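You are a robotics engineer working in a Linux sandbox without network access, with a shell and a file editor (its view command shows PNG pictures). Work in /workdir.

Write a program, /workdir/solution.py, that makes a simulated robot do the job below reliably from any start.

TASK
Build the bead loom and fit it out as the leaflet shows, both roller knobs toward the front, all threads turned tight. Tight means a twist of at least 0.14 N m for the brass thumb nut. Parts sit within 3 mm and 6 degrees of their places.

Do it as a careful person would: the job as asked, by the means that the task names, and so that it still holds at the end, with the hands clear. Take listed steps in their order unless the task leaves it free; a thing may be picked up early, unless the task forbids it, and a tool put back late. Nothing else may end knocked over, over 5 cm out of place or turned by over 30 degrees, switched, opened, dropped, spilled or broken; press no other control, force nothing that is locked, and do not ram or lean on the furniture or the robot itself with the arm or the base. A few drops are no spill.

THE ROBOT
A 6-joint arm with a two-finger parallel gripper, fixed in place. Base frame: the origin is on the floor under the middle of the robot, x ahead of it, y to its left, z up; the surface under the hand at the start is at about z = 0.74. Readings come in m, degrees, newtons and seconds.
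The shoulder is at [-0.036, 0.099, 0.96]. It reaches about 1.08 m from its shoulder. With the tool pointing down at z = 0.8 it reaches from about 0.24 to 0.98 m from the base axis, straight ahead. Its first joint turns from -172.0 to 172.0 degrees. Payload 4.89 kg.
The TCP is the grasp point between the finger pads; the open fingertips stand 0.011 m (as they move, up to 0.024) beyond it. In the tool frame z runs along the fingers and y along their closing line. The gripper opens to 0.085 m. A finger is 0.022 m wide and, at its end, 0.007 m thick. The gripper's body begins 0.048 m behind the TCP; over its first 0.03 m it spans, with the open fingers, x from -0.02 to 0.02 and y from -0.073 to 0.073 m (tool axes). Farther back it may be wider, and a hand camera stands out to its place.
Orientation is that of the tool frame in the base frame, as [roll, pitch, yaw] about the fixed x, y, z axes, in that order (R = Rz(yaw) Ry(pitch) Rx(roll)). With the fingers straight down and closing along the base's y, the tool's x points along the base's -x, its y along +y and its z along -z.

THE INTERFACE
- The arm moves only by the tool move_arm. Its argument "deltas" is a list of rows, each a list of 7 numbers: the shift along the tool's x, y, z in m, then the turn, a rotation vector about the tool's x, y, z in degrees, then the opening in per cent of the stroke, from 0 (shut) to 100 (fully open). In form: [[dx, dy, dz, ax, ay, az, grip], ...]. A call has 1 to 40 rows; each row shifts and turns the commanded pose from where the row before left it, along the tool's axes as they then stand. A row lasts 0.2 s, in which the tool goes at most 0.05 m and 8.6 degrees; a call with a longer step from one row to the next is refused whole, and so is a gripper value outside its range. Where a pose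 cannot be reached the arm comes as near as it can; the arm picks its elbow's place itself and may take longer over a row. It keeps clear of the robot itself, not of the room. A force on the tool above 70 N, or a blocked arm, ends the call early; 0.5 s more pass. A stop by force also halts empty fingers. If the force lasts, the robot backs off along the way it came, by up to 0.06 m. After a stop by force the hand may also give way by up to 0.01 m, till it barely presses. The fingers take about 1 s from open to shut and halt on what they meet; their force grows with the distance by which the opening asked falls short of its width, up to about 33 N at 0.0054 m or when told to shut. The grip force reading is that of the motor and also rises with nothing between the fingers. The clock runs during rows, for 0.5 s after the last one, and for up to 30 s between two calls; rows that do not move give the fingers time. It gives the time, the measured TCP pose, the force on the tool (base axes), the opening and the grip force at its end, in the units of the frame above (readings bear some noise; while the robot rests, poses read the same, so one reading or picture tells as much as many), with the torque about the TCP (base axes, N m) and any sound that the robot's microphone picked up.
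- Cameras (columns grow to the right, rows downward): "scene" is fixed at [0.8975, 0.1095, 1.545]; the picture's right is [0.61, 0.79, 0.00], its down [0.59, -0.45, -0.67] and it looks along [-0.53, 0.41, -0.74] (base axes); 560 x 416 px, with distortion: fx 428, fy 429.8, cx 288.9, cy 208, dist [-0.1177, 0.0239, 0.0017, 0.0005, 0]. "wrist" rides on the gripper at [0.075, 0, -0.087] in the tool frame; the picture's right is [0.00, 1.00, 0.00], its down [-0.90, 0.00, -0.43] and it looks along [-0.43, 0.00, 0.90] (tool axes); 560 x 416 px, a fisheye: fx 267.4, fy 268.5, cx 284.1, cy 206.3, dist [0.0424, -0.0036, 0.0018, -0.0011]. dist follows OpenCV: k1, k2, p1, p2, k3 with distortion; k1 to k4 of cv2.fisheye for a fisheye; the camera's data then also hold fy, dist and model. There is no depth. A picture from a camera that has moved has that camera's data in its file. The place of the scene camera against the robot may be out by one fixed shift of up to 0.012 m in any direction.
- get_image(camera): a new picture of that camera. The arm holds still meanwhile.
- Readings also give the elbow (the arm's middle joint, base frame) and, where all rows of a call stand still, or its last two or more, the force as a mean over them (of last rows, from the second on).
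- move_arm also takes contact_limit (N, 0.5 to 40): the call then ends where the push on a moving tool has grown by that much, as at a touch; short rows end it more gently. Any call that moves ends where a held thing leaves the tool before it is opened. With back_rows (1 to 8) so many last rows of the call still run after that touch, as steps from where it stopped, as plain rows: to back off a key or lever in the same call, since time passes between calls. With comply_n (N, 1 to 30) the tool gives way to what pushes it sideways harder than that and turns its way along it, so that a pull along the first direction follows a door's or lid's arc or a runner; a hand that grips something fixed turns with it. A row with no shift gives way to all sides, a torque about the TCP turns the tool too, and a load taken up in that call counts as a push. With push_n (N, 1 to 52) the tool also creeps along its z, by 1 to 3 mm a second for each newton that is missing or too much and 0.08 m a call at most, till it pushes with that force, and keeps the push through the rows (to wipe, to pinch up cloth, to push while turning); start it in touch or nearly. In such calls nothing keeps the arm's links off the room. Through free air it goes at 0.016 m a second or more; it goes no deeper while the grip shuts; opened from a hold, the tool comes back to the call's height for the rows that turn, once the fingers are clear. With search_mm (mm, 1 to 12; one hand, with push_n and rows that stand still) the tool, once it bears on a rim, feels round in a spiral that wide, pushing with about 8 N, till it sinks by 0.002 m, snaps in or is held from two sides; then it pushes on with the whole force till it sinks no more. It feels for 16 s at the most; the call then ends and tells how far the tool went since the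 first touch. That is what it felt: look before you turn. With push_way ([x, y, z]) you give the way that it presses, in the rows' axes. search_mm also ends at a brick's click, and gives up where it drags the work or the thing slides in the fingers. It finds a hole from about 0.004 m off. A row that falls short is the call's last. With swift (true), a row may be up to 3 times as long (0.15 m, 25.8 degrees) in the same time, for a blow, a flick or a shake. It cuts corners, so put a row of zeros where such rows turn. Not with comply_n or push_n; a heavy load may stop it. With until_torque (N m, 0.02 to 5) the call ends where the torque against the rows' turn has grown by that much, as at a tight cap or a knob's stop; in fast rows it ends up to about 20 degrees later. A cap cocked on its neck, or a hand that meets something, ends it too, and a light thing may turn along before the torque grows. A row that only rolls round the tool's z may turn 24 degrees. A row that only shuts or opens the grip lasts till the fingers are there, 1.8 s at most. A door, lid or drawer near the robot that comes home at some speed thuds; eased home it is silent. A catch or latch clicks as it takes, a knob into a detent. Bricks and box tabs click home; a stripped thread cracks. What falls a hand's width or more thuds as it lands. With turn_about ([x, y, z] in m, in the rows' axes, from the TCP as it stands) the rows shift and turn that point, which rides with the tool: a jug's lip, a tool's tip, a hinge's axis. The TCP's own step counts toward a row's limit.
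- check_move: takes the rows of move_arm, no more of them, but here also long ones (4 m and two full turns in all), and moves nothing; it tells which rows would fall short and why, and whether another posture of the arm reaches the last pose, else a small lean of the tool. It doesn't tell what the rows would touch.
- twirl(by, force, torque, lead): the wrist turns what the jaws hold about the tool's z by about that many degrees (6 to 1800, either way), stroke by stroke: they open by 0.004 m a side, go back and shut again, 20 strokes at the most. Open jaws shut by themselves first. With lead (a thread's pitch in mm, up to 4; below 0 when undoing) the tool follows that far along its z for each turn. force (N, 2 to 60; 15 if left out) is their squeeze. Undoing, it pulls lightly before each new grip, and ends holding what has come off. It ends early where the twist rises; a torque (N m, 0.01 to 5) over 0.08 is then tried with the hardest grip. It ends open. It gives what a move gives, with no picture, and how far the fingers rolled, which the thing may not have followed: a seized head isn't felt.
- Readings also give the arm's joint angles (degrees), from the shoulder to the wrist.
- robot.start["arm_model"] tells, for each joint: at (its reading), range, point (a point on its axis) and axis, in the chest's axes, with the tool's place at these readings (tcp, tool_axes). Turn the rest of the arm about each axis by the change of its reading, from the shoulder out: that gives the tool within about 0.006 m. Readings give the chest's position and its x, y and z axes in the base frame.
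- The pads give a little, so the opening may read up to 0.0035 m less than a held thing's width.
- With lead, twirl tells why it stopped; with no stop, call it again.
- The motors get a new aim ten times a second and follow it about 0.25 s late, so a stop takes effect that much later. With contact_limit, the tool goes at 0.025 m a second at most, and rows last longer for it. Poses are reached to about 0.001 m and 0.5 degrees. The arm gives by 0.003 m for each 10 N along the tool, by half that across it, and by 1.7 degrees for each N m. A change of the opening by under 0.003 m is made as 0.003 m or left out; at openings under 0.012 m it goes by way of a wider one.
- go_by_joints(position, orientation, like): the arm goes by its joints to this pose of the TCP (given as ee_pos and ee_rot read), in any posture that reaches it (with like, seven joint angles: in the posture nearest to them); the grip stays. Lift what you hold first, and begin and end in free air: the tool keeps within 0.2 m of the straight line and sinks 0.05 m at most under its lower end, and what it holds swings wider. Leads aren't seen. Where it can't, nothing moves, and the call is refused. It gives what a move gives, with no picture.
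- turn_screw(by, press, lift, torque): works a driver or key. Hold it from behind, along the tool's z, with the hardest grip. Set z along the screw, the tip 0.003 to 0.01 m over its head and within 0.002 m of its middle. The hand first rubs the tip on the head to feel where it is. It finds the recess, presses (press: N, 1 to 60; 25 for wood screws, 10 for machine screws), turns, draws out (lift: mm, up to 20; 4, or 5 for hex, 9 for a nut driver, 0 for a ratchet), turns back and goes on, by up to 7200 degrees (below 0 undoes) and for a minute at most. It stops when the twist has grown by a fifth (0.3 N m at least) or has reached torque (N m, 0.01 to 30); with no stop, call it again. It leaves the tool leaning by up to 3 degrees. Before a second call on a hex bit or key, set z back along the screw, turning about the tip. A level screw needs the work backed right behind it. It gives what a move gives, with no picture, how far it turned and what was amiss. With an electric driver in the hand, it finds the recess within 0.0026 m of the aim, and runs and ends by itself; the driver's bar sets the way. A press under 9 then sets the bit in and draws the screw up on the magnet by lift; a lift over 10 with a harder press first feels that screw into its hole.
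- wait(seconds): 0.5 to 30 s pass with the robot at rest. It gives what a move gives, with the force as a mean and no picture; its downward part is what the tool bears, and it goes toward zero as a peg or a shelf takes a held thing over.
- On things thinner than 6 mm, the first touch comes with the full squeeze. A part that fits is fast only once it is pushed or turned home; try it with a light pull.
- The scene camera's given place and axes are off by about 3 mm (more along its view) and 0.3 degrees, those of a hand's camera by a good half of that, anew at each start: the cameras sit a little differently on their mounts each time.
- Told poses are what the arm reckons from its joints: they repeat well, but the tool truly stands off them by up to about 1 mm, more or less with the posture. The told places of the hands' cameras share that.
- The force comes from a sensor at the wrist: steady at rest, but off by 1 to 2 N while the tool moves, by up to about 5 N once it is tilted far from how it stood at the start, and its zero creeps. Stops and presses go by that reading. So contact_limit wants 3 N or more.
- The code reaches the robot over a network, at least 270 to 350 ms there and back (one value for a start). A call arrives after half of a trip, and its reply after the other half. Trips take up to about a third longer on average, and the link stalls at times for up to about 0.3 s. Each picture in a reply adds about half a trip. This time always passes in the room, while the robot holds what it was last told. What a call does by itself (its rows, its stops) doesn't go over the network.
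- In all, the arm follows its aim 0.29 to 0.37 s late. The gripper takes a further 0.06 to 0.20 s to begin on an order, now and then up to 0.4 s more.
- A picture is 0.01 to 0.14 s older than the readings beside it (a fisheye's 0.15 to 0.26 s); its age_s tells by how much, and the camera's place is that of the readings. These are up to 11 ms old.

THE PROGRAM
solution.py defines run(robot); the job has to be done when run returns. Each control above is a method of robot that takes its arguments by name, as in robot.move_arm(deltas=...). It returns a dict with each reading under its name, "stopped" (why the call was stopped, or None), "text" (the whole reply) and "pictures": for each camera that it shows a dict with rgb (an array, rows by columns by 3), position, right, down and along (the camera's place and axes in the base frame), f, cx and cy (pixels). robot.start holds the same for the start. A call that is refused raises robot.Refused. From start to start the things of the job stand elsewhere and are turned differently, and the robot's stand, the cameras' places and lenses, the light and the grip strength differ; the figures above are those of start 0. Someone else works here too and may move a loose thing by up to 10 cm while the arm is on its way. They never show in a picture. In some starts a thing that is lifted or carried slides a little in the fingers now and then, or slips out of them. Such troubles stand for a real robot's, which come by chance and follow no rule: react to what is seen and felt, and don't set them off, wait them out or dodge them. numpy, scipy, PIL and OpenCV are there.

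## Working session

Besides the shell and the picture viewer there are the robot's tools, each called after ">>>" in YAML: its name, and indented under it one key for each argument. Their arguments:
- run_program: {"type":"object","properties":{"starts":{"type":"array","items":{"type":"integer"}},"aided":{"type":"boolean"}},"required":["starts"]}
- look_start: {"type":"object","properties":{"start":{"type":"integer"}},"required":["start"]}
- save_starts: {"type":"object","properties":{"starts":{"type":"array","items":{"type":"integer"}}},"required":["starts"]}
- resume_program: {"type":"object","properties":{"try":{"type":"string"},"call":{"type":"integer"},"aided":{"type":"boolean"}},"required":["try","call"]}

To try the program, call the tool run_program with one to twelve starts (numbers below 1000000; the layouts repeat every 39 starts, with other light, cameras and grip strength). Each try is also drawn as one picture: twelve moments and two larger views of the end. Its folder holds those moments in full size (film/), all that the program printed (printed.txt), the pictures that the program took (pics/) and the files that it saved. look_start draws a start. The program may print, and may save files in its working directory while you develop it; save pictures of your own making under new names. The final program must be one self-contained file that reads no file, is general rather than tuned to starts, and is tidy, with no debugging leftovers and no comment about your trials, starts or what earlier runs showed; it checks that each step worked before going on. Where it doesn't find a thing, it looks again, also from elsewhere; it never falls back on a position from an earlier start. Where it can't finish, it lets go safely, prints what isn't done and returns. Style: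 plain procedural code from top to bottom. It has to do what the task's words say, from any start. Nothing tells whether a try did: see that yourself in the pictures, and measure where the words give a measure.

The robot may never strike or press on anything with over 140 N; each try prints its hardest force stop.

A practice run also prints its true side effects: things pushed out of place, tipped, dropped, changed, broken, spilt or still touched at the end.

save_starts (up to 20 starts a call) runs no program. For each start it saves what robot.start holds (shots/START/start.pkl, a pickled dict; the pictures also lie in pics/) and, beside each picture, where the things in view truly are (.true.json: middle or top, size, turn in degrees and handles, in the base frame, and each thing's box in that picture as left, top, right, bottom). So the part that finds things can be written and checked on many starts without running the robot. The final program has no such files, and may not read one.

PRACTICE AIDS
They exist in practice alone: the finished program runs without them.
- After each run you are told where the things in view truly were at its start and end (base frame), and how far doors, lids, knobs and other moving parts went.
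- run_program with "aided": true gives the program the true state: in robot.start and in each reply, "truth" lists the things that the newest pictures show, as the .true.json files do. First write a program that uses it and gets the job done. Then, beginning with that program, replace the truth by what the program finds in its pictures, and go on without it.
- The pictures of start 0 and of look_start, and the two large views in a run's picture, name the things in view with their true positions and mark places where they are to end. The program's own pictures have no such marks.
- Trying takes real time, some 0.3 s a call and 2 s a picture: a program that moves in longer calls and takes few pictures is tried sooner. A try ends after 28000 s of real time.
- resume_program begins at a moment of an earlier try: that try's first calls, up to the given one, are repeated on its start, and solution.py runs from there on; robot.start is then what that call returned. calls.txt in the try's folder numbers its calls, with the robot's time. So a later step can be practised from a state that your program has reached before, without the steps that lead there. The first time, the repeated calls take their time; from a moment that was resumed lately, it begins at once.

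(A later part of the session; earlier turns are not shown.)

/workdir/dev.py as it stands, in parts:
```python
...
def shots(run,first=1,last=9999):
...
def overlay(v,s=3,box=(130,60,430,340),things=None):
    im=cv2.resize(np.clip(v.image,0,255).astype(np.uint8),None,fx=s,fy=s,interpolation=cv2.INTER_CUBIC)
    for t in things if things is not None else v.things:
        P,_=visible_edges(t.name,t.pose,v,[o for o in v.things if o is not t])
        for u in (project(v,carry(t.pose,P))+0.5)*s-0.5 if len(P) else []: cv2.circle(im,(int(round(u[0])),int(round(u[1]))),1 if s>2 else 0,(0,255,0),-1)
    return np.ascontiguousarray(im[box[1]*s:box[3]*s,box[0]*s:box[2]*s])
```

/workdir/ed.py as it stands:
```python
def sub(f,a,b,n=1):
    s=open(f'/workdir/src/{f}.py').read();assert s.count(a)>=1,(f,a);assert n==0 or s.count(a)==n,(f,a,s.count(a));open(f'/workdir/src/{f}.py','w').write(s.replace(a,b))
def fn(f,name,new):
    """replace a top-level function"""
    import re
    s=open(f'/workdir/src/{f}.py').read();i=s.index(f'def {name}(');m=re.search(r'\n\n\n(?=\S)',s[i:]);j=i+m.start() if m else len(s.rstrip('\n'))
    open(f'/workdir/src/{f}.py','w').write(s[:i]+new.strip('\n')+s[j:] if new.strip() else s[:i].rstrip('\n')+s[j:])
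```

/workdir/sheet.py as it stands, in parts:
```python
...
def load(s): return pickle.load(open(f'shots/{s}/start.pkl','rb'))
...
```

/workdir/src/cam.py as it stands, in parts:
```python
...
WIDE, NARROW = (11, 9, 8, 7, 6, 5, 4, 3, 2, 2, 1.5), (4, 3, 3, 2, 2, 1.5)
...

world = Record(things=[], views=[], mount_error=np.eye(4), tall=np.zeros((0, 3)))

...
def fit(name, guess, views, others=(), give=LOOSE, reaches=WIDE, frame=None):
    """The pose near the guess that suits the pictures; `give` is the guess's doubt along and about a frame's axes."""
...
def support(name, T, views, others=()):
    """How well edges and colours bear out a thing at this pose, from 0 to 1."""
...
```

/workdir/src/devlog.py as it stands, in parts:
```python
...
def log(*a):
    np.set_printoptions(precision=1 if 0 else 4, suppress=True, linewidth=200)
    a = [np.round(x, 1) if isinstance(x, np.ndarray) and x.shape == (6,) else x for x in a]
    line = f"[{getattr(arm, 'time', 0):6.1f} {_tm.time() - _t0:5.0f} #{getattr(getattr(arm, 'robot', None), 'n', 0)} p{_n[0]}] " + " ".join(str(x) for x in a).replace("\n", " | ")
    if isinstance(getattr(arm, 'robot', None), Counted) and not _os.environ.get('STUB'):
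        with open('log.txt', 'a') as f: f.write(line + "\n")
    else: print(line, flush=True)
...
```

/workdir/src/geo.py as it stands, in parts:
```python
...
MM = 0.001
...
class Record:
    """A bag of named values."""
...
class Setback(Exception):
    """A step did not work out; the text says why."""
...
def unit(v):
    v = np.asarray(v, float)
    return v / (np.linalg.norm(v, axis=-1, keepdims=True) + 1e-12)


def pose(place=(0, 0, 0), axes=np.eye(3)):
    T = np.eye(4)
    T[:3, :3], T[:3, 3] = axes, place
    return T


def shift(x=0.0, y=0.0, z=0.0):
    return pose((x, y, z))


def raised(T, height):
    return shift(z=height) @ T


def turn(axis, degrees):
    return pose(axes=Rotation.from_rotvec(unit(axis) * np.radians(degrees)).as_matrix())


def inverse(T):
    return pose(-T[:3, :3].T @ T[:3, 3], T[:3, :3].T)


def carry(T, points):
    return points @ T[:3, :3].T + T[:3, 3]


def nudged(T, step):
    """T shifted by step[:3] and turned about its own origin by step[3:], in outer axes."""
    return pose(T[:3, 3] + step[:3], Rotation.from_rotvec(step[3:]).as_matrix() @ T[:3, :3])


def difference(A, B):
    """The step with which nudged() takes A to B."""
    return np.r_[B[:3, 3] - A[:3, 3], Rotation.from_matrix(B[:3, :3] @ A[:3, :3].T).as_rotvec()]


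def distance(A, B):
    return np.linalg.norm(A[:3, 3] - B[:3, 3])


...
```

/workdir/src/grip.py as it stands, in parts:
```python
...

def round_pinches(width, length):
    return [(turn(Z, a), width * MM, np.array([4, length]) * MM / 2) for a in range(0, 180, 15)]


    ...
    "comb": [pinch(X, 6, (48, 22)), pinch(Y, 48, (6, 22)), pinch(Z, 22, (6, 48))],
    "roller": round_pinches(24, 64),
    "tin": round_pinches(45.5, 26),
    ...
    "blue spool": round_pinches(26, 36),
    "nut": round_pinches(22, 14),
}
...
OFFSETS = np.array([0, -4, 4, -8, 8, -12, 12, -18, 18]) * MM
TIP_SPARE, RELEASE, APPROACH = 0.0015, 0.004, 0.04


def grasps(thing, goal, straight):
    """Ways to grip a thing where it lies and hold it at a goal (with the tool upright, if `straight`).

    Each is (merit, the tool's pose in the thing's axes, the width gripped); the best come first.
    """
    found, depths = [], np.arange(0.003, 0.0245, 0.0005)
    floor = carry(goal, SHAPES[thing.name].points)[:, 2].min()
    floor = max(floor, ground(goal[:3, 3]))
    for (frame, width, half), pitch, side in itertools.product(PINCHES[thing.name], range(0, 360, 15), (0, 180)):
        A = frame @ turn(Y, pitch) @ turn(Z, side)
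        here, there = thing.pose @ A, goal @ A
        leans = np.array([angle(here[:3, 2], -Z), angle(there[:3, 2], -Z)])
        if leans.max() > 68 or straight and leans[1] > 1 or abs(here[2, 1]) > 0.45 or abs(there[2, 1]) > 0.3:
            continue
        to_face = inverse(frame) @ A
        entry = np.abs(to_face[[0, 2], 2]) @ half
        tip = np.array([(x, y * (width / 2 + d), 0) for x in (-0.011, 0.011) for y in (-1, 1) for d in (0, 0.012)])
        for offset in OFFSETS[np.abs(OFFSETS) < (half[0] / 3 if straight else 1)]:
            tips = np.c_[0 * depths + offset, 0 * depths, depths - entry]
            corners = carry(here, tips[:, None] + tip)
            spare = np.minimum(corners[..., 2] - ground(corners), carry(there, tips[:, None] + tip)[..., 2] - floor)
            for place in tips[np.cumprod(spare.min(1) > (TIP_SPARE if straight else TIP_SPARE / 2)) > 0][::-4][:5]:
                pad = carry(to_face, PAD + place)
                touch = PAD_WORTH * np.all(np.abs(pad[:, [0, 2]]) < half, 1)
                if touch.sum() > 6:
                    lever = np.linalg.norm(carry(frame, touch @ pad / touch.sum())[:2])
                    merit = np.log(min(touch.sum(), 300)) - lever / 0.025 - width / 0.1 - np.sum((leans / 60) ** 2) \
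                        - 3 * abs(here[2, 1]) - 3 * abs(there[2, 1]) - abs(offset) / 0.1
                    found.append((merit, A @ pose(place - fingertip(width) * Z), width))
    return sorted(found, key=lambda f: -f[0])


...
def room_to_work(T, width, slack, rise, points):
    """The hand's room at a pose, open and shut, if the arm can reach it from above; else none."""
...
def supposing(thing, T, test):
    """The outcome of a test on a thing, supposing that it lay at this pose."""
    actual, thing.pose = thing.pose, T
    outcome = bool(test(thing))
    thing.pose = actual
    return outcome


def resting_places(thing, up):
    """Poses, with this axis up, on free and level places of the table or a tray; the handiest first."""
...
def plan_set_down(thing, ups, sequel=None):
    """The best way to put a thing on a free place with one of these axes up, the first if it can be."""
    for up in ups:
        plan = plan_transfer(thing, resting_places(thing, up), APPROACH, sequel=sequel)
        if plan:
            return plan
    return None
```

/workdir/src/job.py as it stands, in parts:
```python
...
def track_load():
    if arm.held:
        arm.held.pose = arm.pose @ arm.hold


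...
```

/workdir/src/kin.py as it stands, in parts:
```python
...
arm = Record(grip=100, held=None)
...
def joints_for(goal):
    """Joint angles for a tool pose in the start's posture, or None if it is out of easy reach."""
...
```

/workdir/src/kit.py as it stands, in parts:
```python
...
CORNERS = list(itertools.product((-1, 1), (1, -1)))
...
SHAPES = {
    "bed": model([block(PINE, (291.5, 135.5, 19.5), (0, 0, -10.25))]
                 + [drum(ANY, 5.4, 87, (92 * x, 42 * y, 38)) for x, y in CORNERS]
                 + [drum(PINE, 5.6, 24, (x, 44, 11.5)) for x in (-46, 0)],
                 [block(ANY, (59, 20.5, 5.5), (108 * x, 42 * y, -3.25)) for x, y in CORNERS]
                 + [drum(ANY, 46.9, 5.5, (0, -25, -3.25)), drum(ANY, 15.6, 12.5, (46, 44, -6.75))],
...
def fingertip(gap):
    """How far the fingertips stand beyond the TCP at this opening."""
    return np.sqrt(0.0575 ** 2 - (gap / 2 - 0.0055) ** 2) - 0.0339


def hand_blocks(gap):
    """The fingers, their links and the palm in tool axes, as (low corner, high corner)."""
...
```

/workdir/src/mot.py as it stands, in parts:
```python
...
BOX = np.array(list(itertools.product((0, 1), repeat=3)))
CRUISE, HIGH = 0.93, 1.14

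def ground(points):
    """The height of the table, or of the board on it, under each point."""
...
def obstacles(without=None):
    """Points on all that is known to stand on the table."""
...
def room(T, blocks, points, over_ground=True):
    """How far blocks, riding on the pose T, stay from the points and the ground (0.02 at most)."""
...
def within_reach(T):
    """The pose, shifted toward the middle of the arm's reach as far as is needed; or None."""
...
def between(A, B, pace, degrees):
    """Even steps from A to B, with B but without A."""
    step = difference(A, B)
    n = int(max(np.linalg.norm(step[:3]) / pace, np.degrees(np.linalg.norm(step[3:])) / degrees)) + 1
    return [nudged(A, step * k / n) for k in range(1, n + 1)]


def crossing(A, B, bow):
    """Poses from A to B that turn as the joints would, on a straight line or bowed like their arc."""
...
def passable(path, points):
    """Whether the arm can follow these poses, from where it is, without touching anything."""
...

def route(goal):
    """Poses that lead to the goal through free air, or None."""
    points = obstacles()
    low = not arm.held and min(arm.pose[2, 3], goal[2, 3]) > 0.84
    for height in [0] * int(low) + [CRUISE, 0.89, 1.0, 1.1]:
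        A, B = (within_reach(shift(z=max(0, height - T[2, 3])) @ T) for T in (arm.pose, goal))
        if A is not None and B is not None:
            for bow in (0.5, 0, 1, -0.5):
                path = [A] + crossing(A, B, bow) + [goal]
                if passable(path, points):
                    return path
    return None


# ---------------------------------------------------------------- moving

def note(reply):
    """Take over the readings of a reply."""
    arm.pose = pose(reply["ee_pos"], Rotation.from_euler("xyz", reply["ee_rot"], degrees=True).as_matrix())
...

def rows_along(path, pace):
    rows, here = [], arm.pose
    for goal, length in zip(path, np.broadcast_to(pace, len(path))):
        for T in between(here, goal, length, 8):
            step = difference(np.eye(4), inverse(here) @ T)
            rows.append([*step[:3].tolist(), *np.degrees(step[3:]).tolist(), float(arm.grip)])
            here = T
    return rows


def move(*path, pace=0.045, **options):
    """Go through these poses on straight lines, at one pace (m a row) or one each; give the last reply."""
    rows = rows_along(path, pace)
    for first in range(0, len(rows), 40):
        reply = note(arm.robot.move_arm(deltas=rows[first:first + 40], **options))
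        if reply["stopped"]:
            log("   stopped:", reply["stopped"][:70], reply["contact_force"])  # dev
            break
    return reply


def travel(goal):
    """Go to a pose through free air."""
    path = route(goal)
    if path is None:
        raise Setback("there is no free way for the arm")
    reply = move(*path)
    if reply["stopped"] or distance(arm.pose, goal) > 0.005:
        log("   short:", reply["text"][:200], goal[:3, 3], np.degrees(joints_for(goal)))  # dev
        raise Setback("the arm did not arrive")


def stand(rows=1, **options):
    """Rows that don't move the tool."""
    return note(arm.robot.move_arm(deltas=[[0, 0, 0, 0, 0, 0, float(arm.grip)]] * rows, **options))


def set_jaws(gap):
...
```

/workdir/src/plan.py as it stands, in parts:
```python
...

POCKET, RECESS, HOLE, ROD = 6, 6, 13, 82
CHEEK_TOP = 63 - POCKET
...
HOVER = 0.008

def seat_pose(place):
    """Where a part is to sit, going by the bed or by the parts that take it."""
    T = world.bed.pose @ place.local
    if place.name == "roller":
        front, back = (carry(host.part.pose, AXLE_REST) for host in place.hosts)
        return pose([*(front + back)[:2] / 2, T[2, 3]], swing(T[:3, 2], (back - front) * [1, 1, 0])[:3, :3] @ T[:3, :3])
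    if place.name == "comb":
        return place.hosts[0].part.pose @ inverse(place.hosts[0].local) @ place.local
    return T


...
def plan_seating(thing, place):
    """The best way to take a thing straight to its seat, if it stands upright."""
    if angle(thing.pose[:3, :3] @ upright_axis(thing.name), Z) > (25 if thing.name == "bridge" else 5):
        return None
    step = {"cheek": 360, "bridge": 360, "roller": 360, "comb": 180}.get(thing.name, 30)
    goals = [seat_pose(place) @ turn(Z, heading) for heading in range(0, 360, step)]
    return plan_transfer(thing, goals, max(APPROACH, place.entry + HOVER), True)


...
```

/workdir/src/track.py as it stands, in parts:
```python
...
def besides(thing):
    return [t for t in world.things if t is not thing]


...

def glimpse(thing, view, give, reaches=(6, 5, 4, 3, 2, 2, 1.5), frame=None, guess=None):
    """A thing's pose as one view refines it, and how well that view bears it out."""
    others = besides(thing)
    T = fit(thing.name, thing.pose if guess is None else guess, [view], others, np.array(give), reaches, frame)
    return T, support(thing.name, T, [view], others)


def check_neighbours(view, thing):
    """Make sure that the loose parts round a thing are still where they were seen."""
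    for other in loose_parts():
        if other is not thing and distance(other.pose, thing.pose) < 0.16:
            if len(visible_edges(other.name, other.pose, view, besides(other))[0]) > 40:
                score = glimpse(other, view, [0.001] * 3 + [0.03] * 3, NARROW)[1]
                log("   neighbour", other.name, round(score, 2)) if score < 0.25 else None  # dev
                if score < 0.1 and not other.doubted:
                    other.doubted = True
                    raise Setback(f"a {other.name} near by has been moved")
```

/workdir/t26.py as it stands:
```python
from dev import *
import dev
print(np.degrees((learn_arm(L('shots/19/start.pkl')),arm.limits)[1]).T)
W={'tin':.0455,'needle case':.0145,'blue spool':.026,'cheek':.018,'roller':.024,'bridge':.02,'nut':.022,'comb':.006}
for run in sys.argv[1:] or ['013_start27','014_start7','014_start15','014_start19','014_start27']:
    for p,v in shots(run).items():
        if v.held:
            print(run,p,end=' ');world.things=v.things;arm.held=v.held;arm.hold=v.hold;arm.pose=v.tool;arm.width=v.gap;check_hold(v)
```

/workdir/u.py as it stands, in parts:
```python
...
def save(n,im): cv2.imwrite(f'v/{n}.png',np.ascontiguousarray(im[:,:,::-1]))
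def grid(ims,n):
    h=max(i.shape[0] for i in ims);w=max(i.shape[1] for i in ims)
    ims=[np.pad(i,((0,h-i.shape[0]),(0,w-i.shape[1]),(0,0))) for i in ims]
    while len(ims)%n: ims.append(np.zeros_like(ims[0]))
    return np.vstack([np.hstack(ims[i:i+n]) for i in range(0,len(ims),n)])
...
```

```bash
cd /workdir; cat > p2.py <<'E'
from ed import *
fn('job','check_hold','''
def check_hold(view):
    """See how the held thing sits in the fingers now: as gripped, slid down, or swung between the pads."""
    thing, across = arm.held, arm.pose[:3, 1]
    down = unit(across * across[2] - Z)
    pads = pose(carry(arm.pose, (fingertip(arm.width) - 0.006) * Z), np.transpose([np.cross(across, down), across, down]))
    track_load()
    tried = []
    for drop, pitch in [(0, 0), (0.003, 0), (0.006, 0), (0.01, 0)] + list(itertools.product((0, 0.005), (-15, -6, 6, 15))):
        guess = pads @ shift(z=drop) @ turn(Y, pitch) @ inverse(pads) @ thing.pose
        give = [0.0003, 0.0003, 0.003 if drop or pitch else 0.0003, 0.005, 0.1 if pitch else 0.004, 0.005]
        T, score = glimpse(thing, view, give, WIDE if pitch else NARROW, pads, guess)
        tried.append((score * (0.75 if pitch else 0.95 if drop else 1), T))
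    score, thing.pose = max(tried, key=lambda t: t[0])
    log("hold", thing.name, np.round([t[0] for t in tried], 2), difference(arm.hold, inverse(arm.pose) @ thing.pose) * 1e3)  # dev
    arm.hold = inverse(arm.pose) @ thing.pose
''')
E
python3 p2.py; python3 t26.py | sed 's/\[ *0.0 .*p0\]//' | cut -c1-170;  cat > t21.py <<'E'
from dev import *
S=shots('014_start15',50,79);ims=[]
for p in (54,63,64,65):
    ims.append(overlay(S[p],3,(200,150,370,330)))
save('a',grid(ims,4))
E
python3 t21.py
```

```text
[[-170.  -95.    2.  -66. -170. -175.]
 [ 170.  112.  164.  273.  170.  175.]]
013_start27 31  hold tin [0.6  0.49 0.18 0.14 0.19 0.45 0.45 0.21 0.1  0.15 0.25 0.22] [-0.  -0.2 -0.2  0.8 -1.2  0. ]
013_start27 34  hold needle case [0.53 0.51 0.29 0.28 0.41 0.41 0.32 0.33 0.29 0.41 0.32 0.33] [ 0.  -0.2  0.   1.7 -0.8 -0. ]
013_start27 37  hold blue spool [0.21 0.34 0.32 0.12 0.41 0.41 0.42 0.12 0.16 0.42 0.39 0.39] [  0.   -0.2   1.5   0.4 -88.8   0.1]
014_start7 31  hold cheek [0.65 0.74 0.41 0.33 0.59 0.58 0.59 0.28 0.42 0.57 0.59 0.29] [-0.3 -0.   2.6 -1.3  0.1  1.1]
014_start7 57  hold cheek [0.54 0.51 0.34 0.37 0.1  0.4  0.4  0.22 0.08 0.16 0.26 0.2 ] [ 0.1 -0.1  0.1  4.  -3.4  0.2]
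014_start7 58  hold cheek [0.64 0.61 0.35 0.38 0.07 0.48 0.48 0.14 0.12 0.17 0.28 0.15] [-0.   0.  -0.  -0.4 -0.2  0.1]
014_start7 84  hold cheek [0.63 0.61 0.39 0.35 0.1  0.47 0.47 0.25 0.19 0.11 0.32 0.24] [-0.1  0.1  0.1 -2.2 -1.2  1.5]
014_start15 30  hold cheek [0.41 0.39 0.17 0.18 0.08 0.32 0.32 0.17 0.12 0.13 0.23 0.19] [-0.2 -0.2 -0.  -2.6 -2.5 -1.3]
014_start15 33  hold cheek [0.62 0.6  0.39 0.35 0.17 0.47 0.47 0.19 0.06 0.11 0.48 0.18] [-0.2 -0.2  0.1  4.9 -0.4 -0.8]
014_start15 36  hold roller [0.44 0.42 0.24 0.25 0.18 0.35 0.32 0.25 0.25 0.27 0.23 0.26] [-0.2  0.3  0.1  0.3  1.6  0.7]
014_start15 37  hold roller [0.44 0.42 0.24 0.17 0.15 0.37 0.37 0.22 0.21 0.35 0.19 0.22] [-0.1 -0.3  0.1 -0.3  0.6 -0.3]
014_start15 47  hold roller [0.45 0.42 0.23 0.23 0.24 0.36 0.36 0.2  0.25 0.27 0.22 0.25] [-0.3 -0.1  0.1 -0.1 -0.   1.3]
014_start15 50  hold bridge [0.61 0.58 0.32 0.29 0.35 0.46 0.46 0.25 0.46 0.46 0.39 0.26] [ 0.1 -0.2 -0.1 -1.2  0.8  1.2]
014_start15 53  hold nut [0.54 0.52 0.2  0.28 0.41 0.42 0.42 0.42 0.27 0.28 0.41 0.38] [ 0.3 -0.1  0.2 -0.   0.5 -0. ]
014_start15 54  hold nut [0.44 0.42 0.2  0.18 0.18 0.34 0.34 0.33 0.38 0.37 0.32 0.28] [ 0.4 -0.   0.2  0.2  0.7  0. ]
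014_start15 64  hold nut [0.21 0.22 0.18 0.16 0.17 0.17 0.21 0.21 0.16 0.2  0.21 0.2 ] [-0.1  0.2  2.4 -0.   0.5  0. ]
014_start15 67  hold nut [0.57 0.54 0.06 0.23 0.46 0.46 0.46 0.46 0.31 0.29 0.46 0.44] [ 0.  -0.1  0.   0.1  0.5  0. ]
014_start15 74  hold comb [0.47 0.42 0.47 0.42 0.37 0.38 0.38 0.32 0.16 0.38 0.36 0.36] [-0.2 -0.1 -0.1  0.4 -0.1 -0.5]
014_start15 75  hold comb [0.47 0.37 0.3  0.24 0.36 0.36 0.35 0.22 0.09 0.34 0.27 0.25] [-0.2 -0.2 -0.1  0.8  0.4 -1.4]
014_start19 29  hold cheek [0.63 0.62 0.41 0.37 0.13 0.49 0.48 0.19 0.08 0.21 0.49 0.17] [ 0.1  0.2  0.2 -2.4 -1.   1.3]
014_start19 32  hold cheek [0.61 0.6  0.39 0.36 0.14 0.47 0.47 0.18 0.14 0.21 0.47 0.17] [ 0.1  0.2  0.2 -2.2 -0.8  1.6]
014_start19 33  hold cheek [0.65 0.62 0.4  0.36 0.18 0.49 0.49 0.16 0.18 0.2  0.49 0.17] [-0.  -0.   0.  -1.4 -0.3  1.6]
014_start19 43  hold cheek [0.61 0.59 0.41 0.35 0.13 0.47 0.46 0.17 0.06 0.14 0.48 0.18] [-0.3  0.   0.  -0.6 -0.8  0.7]
014_start19 46  hold roller [0.44 0.41 0.2  0.22 0.24 0.33 0.33 0.21 0.25 0.27 0.2  0.24] [-0.2  0.1  0.   0.1 -1.8  0.5]
014_start19 49  hold bridge [0.62 0.59 0.36 0.3  0.38 0.38 0.46 0.33 0.39 0.46 0.37 0.3 ] [ 0.   0.1 -0.1 -1.6 -0.3  1.6]
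014_start19 52  hold nut [0.54 0.51 0.07 0.27 0.4  0.46 0.46 0.47 0.26 0.39 0.46 0.45] [0.2 0.  0.2 0.1 0.  0. ]
014_start19 55  hold nut [0.61 0.58 0.26 0.26 0.43 0.44 0.48 0.48 0.17 0.17 0.48 0.45] [0.  0.  0.  0.1 0.3 0. ]
014_start19 62  hold comb [0.53 0.5  0.44 0.44 0.43 0.44 0.44 0.41 0.12 0.43 0.39 0.38] [ 0.   0.1  0.  -0.6  0.3  0.7]
014_start27 31  hold cheek [0.43 0.41 0.2  0.22 0.05 0.34 0.34 0.2  0.08 0.14 0.22 0.17] [ 0.   0.  -0.   1.7 -2.6  1. ]
014_start27 34  hold cheek [0.46 0.44 0.25 0.25 0.1  0.36 0.36 0.16 0.13 0.15 0.21 0.17] [-0.2 -0.  -0.1  4.  -3.1  1.3]
014_start27 37  hold roller [0.39 0.37 0.17 0.22 0.27 0.3  0.32 0.19 0.28 0.28 0.21 0.19] [-0.2 -0.  -0.3 -0.  -3.   1.5]
014_start27 40  hold bridge [0.6  0.57 0.35 0.27 0.36 0.45 0.45 0.22 0.45 0.45 0.34 0.3 ] [ 0.2  0.  -0.2  1.5 -1.2  3.7]
014_start27 43  hold nut [0.58 0.55 0.05 0.21 0.42 0.44 0.45 0.45 0.23 0.21 0.44 0.42] [ 0.1 -0.   0.  -0.3 -0.1  0. ]
014_start27 46  hold nut [0.54 0.5  0.21 0.21 0.43 0.44 0.45 0.45 0.17 0.18 0.45 0.43] [ 0.  -0.   0.  -0.   0.6  0. ]
```

View /workdir/v/a.png

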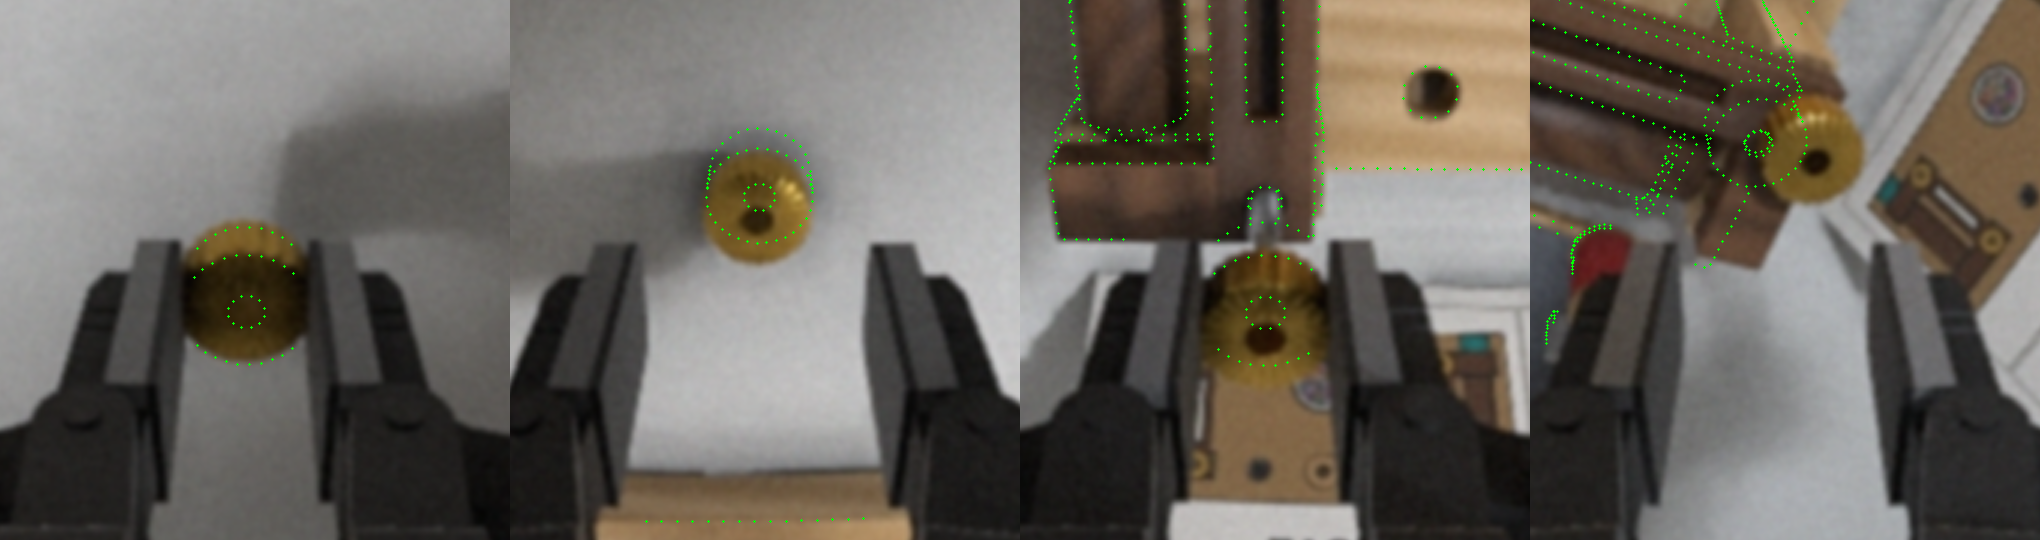

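```bash
cd /workdir; ls start0 start0/pics shots/19/pics; python3 - <<'E'
import json,glob
d=json.load(open(glob.glob('/workdir/shots/19/pics/*scene.true.json')[0]))
print(type(d), d.keys() if isinstance(d,dict) else len(d))
for x in (d if isinstance(d,list) else d['things']): print({k:v for k,v in x.items() if k not in('box',)})
E
```

```text
shots/19/pics:
000_scene.json
000_scene.png
000_scene.true.json
000_wrist.json
000_wrist.png
000_wrist.true.json

start0:
pics

start0/pics:
000_scene.json
000_scene.png
000_wrist.json
000_wrist.png
<class 'dict'> dict_keys(['time_s', 'things'])
{'name': 'bead loom bed', 'centre': [0.665, 0.064, 0.791], 'size': [0.292, 0.136, 0.102], 'yaw': -45.0, 'tilt': 0, 'foot_top_z': [0.74, 0.842]}
{'name': 'loom cheek', 'centre': [0.396, 0.359, 0.779], 'size': [0.057, 0.018, 0.063], 'yaw': 36.0, 'tilt': 0, 'foot_top_z': [0.748, 0.811]}
{'name': 'loom cheek', 'centre': [0.451, 0.41, 0.779], 'size': [0.057, 0.018, 0.063], 'yaw': 25.0, 'tilt': 0, 'foot_top_z': [0.748, 0.811]}
{'name': 'loom cheek', 'centre': [0.534, 0.211, 0.779], 'size': [0.057, 0.018, 0.063], 'yaw': -86.0, 'tilt': 0, 'foot_top_z': [0.748, 0.811]}
{'name': 'loom cheek', 'centre': [0.342, 0.174, 0.779], 'size': [0.057, 0.018, 0.063], 'yaw': -98.0, 'tilt': 0, 'foot_top_z': [0.748, 0.811]}
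{'name': 'warp roller', 'centre': [0.761, -0.145, 0.76], 'size': [0.024, 0.118, 0.024], 'yaw': -45.0, 'tilt': 2, 'foot_top_z': [0.748, 0.772]}
{'name': 'loom bridge', 'centre': [0.395, 0.254, 0.754], 'size': [0.053, 0.102, 0.012], 'yaw': 132.0, 'tilt': 0, 'foot_top_z': [0.748, 0.76]}
{'name': 'warp comb', 'centre': [0.841, -0.226, 0.761], 'size': [0.006, 0.048, 0.022], 'yaw': -45.0, 'tilt': 0, 'foot_top_z': [0.75, 0.772]}
{'name': 'warp roller', 'centre': [0.801, -0.185, 0.76], 'size': [0.024, 0.118, 0.024], 'yaw': -45.0, 'tilt': 2, 'foot_top_z': [0.748, 0.772]}
{'name': 'loom bridge', 'centre': [0.441, 0.177, 0.754], 'size': [0.053, 0.102, 0.012], 'yaw': -45.0, 'tilt': 0, 'foot_top_z': [0.748, 0.76]}
{'name': 'warp comb', 'centre': [0.924, -0.207, 0.759], 'size': [0.006, 0.048, 0.022], 'yaw': 79.0, 'tilt': 0, 'foot_top_z': [0.748, 0.77]}
{'name': 'red thread spool', 'centre': [0.866, -0.025, 0.766], 'size': [0.026, 0.026, 0.036], 'yaw': -45.0, 'tilt': 0, 'foot_top_z': [0.748, 0.784]}
{'name': 'blue thread spool', 'centre': [0.929, -0.057, 0.766], 'size': [0.026, 0.026, 0.036], 'yaw': 52.0, 'tilt': 0, 'foot_top_z': [0.748, 0.784]}
{'name': 'yellow needle case', 'centre': [0.939, -0.098, 0.778], 'size': [0.015, 0.015, 0.06], 'yaw': -45.0, 'tilt': 0, 'foot_top_z': [0.748, 0.808]}
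{'name': 'seed bead tin', 'centre': [0.967, -0.156, 0.761], 'size': [0.046, 0.046, 0.026], 'yaw': 1.0, 'tilt': 0, 'foot_top_z': [0.748, 0.774]}
{'name': 'brass thumb nut', 'centre': [0.783, -0.046, 0.751], 'size': [0.022, 0.022, 0.014], 'yaw': 47.0, 'tilt': 90, 'foot_top_z': [0.736, 0.766]}
```

View /workdir/runs/014_start19/film.png

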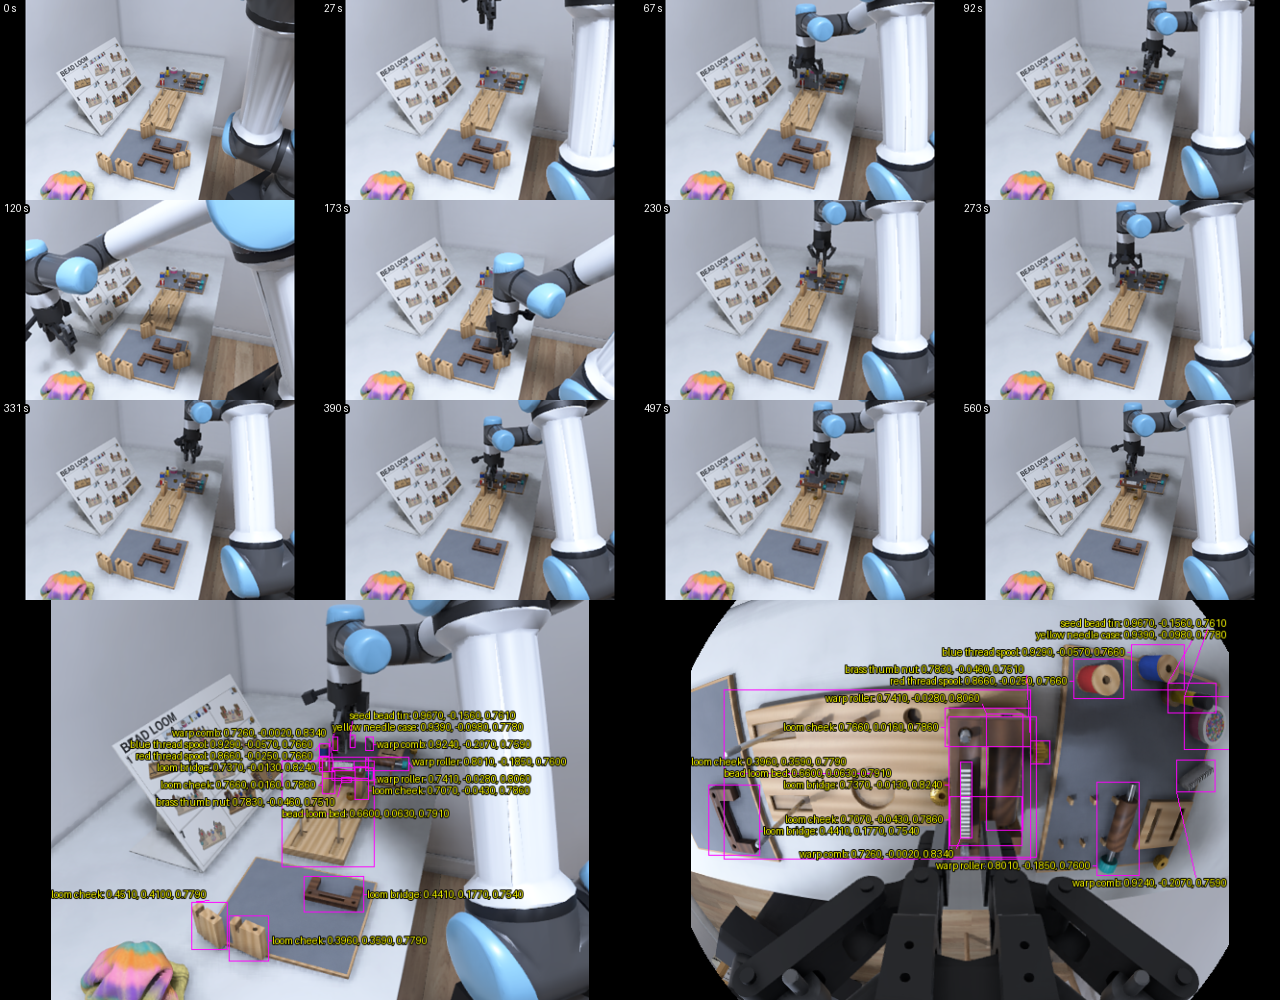

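```bash
cd /workdir; cat > p3.py <<'E'
from ed import *
# ---- motion
fn('mot','note','''
def note(reply, aim=None):
    """Take over the readings of a reply; `aim` is the commanded pose, unless the robot has set it anew."""
    arm.pose = pose(reply["ee_pos"], Rotation.from_euler("xyz", reply["ee_rot"], degrees=True).as_matrix())
    arm.aim = arm.pose if aim is None or reply["stopped"] else aim
    arm.joints = np.radians(reply["joint angles"])[arm.used]
    arm.gap = reply["finger_gap"]
    arm.time = reply["time"]  # dev
    return reply
''')
fn('mot','rows_along','''
def row(A, B):
    """The row that takes the tool from A to B."""
    step = difference(np.eye(4), inverse(A) @ B)
    return [*step[:3].tolist(), *np.degrees(step[3:]).tolist(), float(arm.grip)]
''')
fn('mot','move','''
def move(*path, pace=0.045, **options):
    """Go through these poses on straight lines, at one pace (m a row) or one each; give the last reply."""
    poses = [arm.aim]
    for goal, length in zip(path, np.broadcast_to(pace, len(path))):
        poses += between(poses[-1], goal, length, 8)
    for first in range(0, len(poses) - 1, 40):
        part = poses[first:first + 41]
        reply = note(arm.robot.move_arm(deltas=[row(A, B) for A, B in zip(part, part[1:])], **options), part[-1])
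        if reply["stopped"]:
            log("   stopped:", reply["stopped"], reply["contact_force"]) if "as much as was asked" not in reply["stopped"] else None  # dev
            break
    return reply
''')
fn('mot','travel','''
def travel(goal):
    """Go to a pose through free air."""
    path = route(goal)
    if path is None:
        raise Setback("there is no free way for the arm")
    reply = move(*path)
    error = difference(goal, arm.pose)
    if not reply["stopped"] and 1 < max(np.linalg.norm(error[:3]) / 0.0018, np.linalg.norm(error[3:]) / 0.015) < 10:
        log("   off aim", error * 1e3)  # dev
        arm.aim = arm.pose
        reply = move(goal)
    if reply["stopped"] or distance(arm.pose, goal) > 0.005:
        log("   short:", reply["text"][:200], goal[:3, 3], np.degrees(joints_for(goal)))  # dev
        raise Setback(f"the arm did not arrive ({reply['stopped']})")
''')
fn('mot','stand','''
def stand(rows=1):
    """Rows that don't move the tool."""
    return note(arm.robot.move_arm(deltas=[row(arm.aim, arm.aim)] * rows), arm.aim)
''')
fn('mot','route','''
def route(goal):
    """Poses that lead to the goal through free air, with a load no higher than need be; or None."""
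    points, heights = obstacles(), [CRUISE, 0.89, 1.0, 1.1]
    if arm.held:
        hang = max(T[2, 3] - carry(T @ arm.hold, SHAPES[arm.held.name].edges)[:, 2].min() for T in (arm.pose, goal))
        heights = [LOW + max(hang, 0.025), LOW + 0.035 + max(hang, 0.025)] + heights
    elif min(arm.pose[2, 3], goal[2, 3]) > 0.84:
        heights = [0] + heights
    for height in heights:
        A, B = (within_reach(raised(T, max(0, height - T[2, 3]))) for T in (arm.pose, goal))
        if A is not None and B is not None:
            for bow in (0.5, 0, 1, -0.5):
                path = [A] + crossing(A, B, bow) + [goal]
                if passable(path, points):
                    return path
    return None
''')
sub('mot','CRUISE, HIGH = 0.93, 1.14','LOW, CRUISE, HIGH = 0.825, 0.93, 1.14')
# ---- grasps
sub('grip','''    "roller": round_pinches(24, 64),''','''    "roller": round_pinches(24, 54, -5),''')
sub('grip','''    "nut": round_pinches(22, 14),''','''    "nut": round_pinches(22, 10, 2),''')
fn('grip','round_pinches','''
def round_pinches(width, length, middle=0):
    return [(shift(z=middle * MM) @ turn(Z, a), width * MM, np.array([4, length]) * MM / 2) for a in range(0, 180, 15)]
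''')
sub('grip','''def grasps(thing, goal, straight):
    """Ways to grip a thing where it lies and hold it at a goal (with the tool upright, if `straight`).
''','''def grasps(thing, goal, place):
    """Ways to grip a thing where it lies and hold it at a goal; in a seat (`place`) the tool stands straight.
''')
sub('grip','''    found, depths = [], np.arange(0.003, 0.0245, 0.0005)
    floor = carry(goal, SHAPES[thing.name].points)[:, 2].min()
    floor = max(floor, ground(goal[:3, 3]))
''','''    found, depths, straight = [], np.arange(0.003, 0.0245, 0.0005), place is not None
    floor = carry(goal, SHAPES[thing.name].points)[:, 2].min() + (place.sunk if straight else 0)
''')
sub('grip','''        if leans.max() > 68 or straight and leans[1] > 1 or abs(here[2, 1]) > 0.45 or abs(there[2, 1]) > 0.3:
            continue
''','''        if leans.max() > 68 or abs(here[2, 1]) > 0.45 or abs(there[2, 1]) > 0.3:
            continue
        if straight and (leans[1] > 2 or width > 0.046):
            continue
''')
sub('grip','for place in tips[np.cumprod','for end in tips[np.cumprod')
sub('grip','pad = carry(to_face, PAD + place)','pad = carry(to_face, PAD + end)')
sub('grip','A @ pose(place - fingertip(width) * Z)','A @ pose(end - fingertip(width) * Z)')
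fn('grip','plan_transfer','''
def plan_transfer(thing, goals, place=None, sequel=None):
    """The best way to take a thing to one of these goals, which differ only in place and heading.

    place: the seat that the goals are in, if any.
    sequel: a test that the thing must pass once it is at the goal.
    """
    points, own = obstacles(thing), carry(thing.pose, SHAPES[thing.name].points)
    rise = max(APPROACH, place.ledges[0] + HOVER if place else 0)
    best, failures, verdicts = None, 0, {}
    for merit, grasp, width in grasps(thing, goals[0], place) if goals else []:
        if best and merit < best.merit + 0.05 or failures > 25 or time.process_time() > world.deadline:
            break
        T = thing.pose @ grasp
        options = [(merit - cost - max(0, 0.005 - space) / 0.004, slack) for slack, cost in ((0.007, 0), (0.004, 0.25))
                   for space in [room_to_work(T, width, slack, APPROACH, points)] if space > 0.0015]
        if not options or room(T, hand_blocks(width + 0.004), own, False) < MM:
            continue
        merit, slack = max(options)
        failures += 1
        for rank, goal in enumerate(goals):
            if best and merit - 0.002 * rank < best.merit + 0.05 or time.process_time() > world.deadline:
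                break
            space = room_to_work(goal @ grasp, width, RELEASE, rise, points) if verdicts.get(rank, True) else 0
            total = merit - 0.002 * rank - max(0, 0.005 - space) / 0.004
            if space > 0.0015 and (not best or total > best.merit):
                if rank not in verdicts:
                    verdicts[rank] = not sequel or supposing(thing, goal, sequel)
                if verdicts[rank]:
                    best = Record(merit=total, grasp=grasp, width=width, slack=slack, goal=goal)
    return best
''')
sub('grip','plan_transfer(thing, resting_places(thing, up), APPROACH, sequel=sequel)','plan_transfer(thing, resting_places(thing, up), sequel=sequel)')
sub('grip','TIP_SPARE, RELEASE, APPROACH = 0.0015, 0.004, 0.04','TIP_SPARE, RELEASE, APPROACH, HOVER = 0.0015, 0.004, 0.04, 0.008')
s=open('src/plan.py').read()
a=s.index('POCKET, RECESS');b=s.index('def seat_pose')
s=s[:a]+'''POCKET, RECESS, HOLE, SLOT, PEG, ROD, ROD_SHOULDER = 5, 6, 13, 7, 24, 82, 51
CHEEK_TOP = 63 - POCKET
BRIDGE_TOP = CHEEK_TOP + 12
OUTWARD = {1: np.eye(4), -1: turn(Z, 180)}
KNOB_FRONT = pose(axes=np.transpose([Z, X, Y]))
AXLE_REST, CHEEK_BORE = np.array([13, 0, 19.3]) * MM, -16 * MM * X


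def seat(name, at, ledges, sunk=0, axes=np.eye(4), hosts=()):
    """A part's place in the bed's axes (mm).

    ledges: how far above its place the part may catch on the loom, the highest first.
    sunk: how much of its foot the fingers have to leave free.
    """
    return Record(name=name, local=pose(np.array(at) * MM) @ axes, ledges=np.array(ledges) * MM, sunk=sunk * MM,
                  hosts=hosts, part=None)


FITTINGS = [seat("tin", (0, -25, 13 - RECESS), [RECESS], RECESS), seat("needle case", (46, 44, 30 - HOLE), [HOLE], HOLE),
            seat("blue spool", (0, 44, 18), [PEG]), seat("red spool", (-46, 44, 18), [PEG])]
CHEEKS = {(x, y): seat("cheek", (108 * x, 42 * y, CHEEK_TOP - 31.5), np.add([ROD, ROD_SHOULDER, 0], POCKET), POCKET, OUTWARD[x])
          for x, y in CORNERS}
ROLLERS = [seat("roller", (121 * x, 0, CHEEK_TOP - 12), [24, 15], 0, KNOB_FRONT, [CHEEKS[x, -1], CHEEKS[x, 1]])
           for x in OUTWARD]
BRIDGES = {x: seat("bridge", (108.5 * x, 0, CHEEK_TOP + 6), [ROD - CHEEK_TOP], 0, OUTWARD[x]) for x in OUTWARD}
NUTS = [seat("nut", (92 * x, 42 * y, BRIDGE_TOP + 7), [ROD - BRIDGE_TOP], 2.5) for x, y in CORNERS]
COMBS = [seat("comb", (92 * x, 0, BRIDGE_TOP + 11 - SLOT), [SLOT], SLOT + 1, OUTWARD[x], [BRIDGES[x]]) for x in OUTWARD]
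SEATS = [*FITTINGS, *CHEEKS.values(), *ROLLERS, *BRIDGES.values(), *NUTS, *COMBS]


'''+s[b:]
s=s.replace('return plan_transfer(thing, goals, max(APPROACH, place.entry + HOVER), True)','return plan_transfer(thing, goals, place)')
open('src/plan.py','w').write(s)
sub('cam','tall=np.zeros((0, 3)))','tall=np.zeros((0, 3)), deadline=np.inf)')
sub('cam','world = Record(things=[], views=[], ','world = Record(things=[], ')
# ---- tracking
fn('track','glimpse','''
def glimpse(thing, view, give, reaches=(6, 5, 4, 3, 2, 2, 1.5), frame=None, guess=None):
    """A thing's pose as one view refines it, and how well that view bears it out."""
    others = besides(thing)
    T = fit(thing.name, thing.pose if guess is None else guess, [view], others, np.array(give), reaches, frame)
    return T, support(thing.name, T, [view], others)


def relocate(thing, view, give, spread):
    """Like glimpse, but if the view is in doubt also from poses some way off on the same level."""
    best, score = glimpse(thing, view, give)
    twist = spread / max(0.05, SHAPES[thing.name].radius)
    for k in range(12 if score < 0.55 else 0):
        step = np.r_[(spread if k % 2 else spread / 2) * turn(Z, 30 * k)[:3, 0], 0, 0, twist * (k % 3 - 1)]
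        T, other = glimpse(thing, view, give, guess=nudged(thing.pose, step))
        if other > 1.05 * score:
            best, score = T, other
    return best, score
''')
E
python3 p3.py; grep -n "entry\|rows_along\|stand(" src/*.py
```

```text
src/grip.py:49:        entry = np.abs(to_face[[0, 2], 2]) @ half
src/grip.py:52:            tips = np.c_[0 * depths + offset, 0 * depths, depths - entry]
src/job.py:131:def work_down(T, entry):
src/job.py:136:        stages = [(entry + 0.003, QUICK), (entry - 0.003, GENTLE), (0.009, QUICK), (-0.004, CREEP)]
src/job.py:146:        reply = stand(3, push_n=9, search_mm=2.5)
src/job.py:153:def screw_down(T, entry):
src/job.py:155:    reply = move(raised(T, entry + 0.003), raised(T, 0), pace=[QUICK, CREEP], contact_limit=4)
src/job.py:168:    travel(raised(goal @ inverse(arm.hold), place.entry + HOVER + 0.004))
src/job.py:174:    if room_to_work(T, arm.width, RELEASE, place.entry + HOVER, obstacles()) < 0 or angle(T[:3, 2], -Z) > 12:
src/job.py:176:    move(raised(T, place.entry + HOVER), pace=0.003)
src/job.py:178:        screw_down(T, place.entry)
src/job.py:180:        work_down(T, place.entry)
src/job.py:218:        stand()
src/mot.py:173:def stand(rows=1):
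src/mot.py:181:    stand()
src/mot0.py:11:def rows_along(path, pace=0.045):
src/mot0.py:24:    rows = rows_along(path, pace)
```

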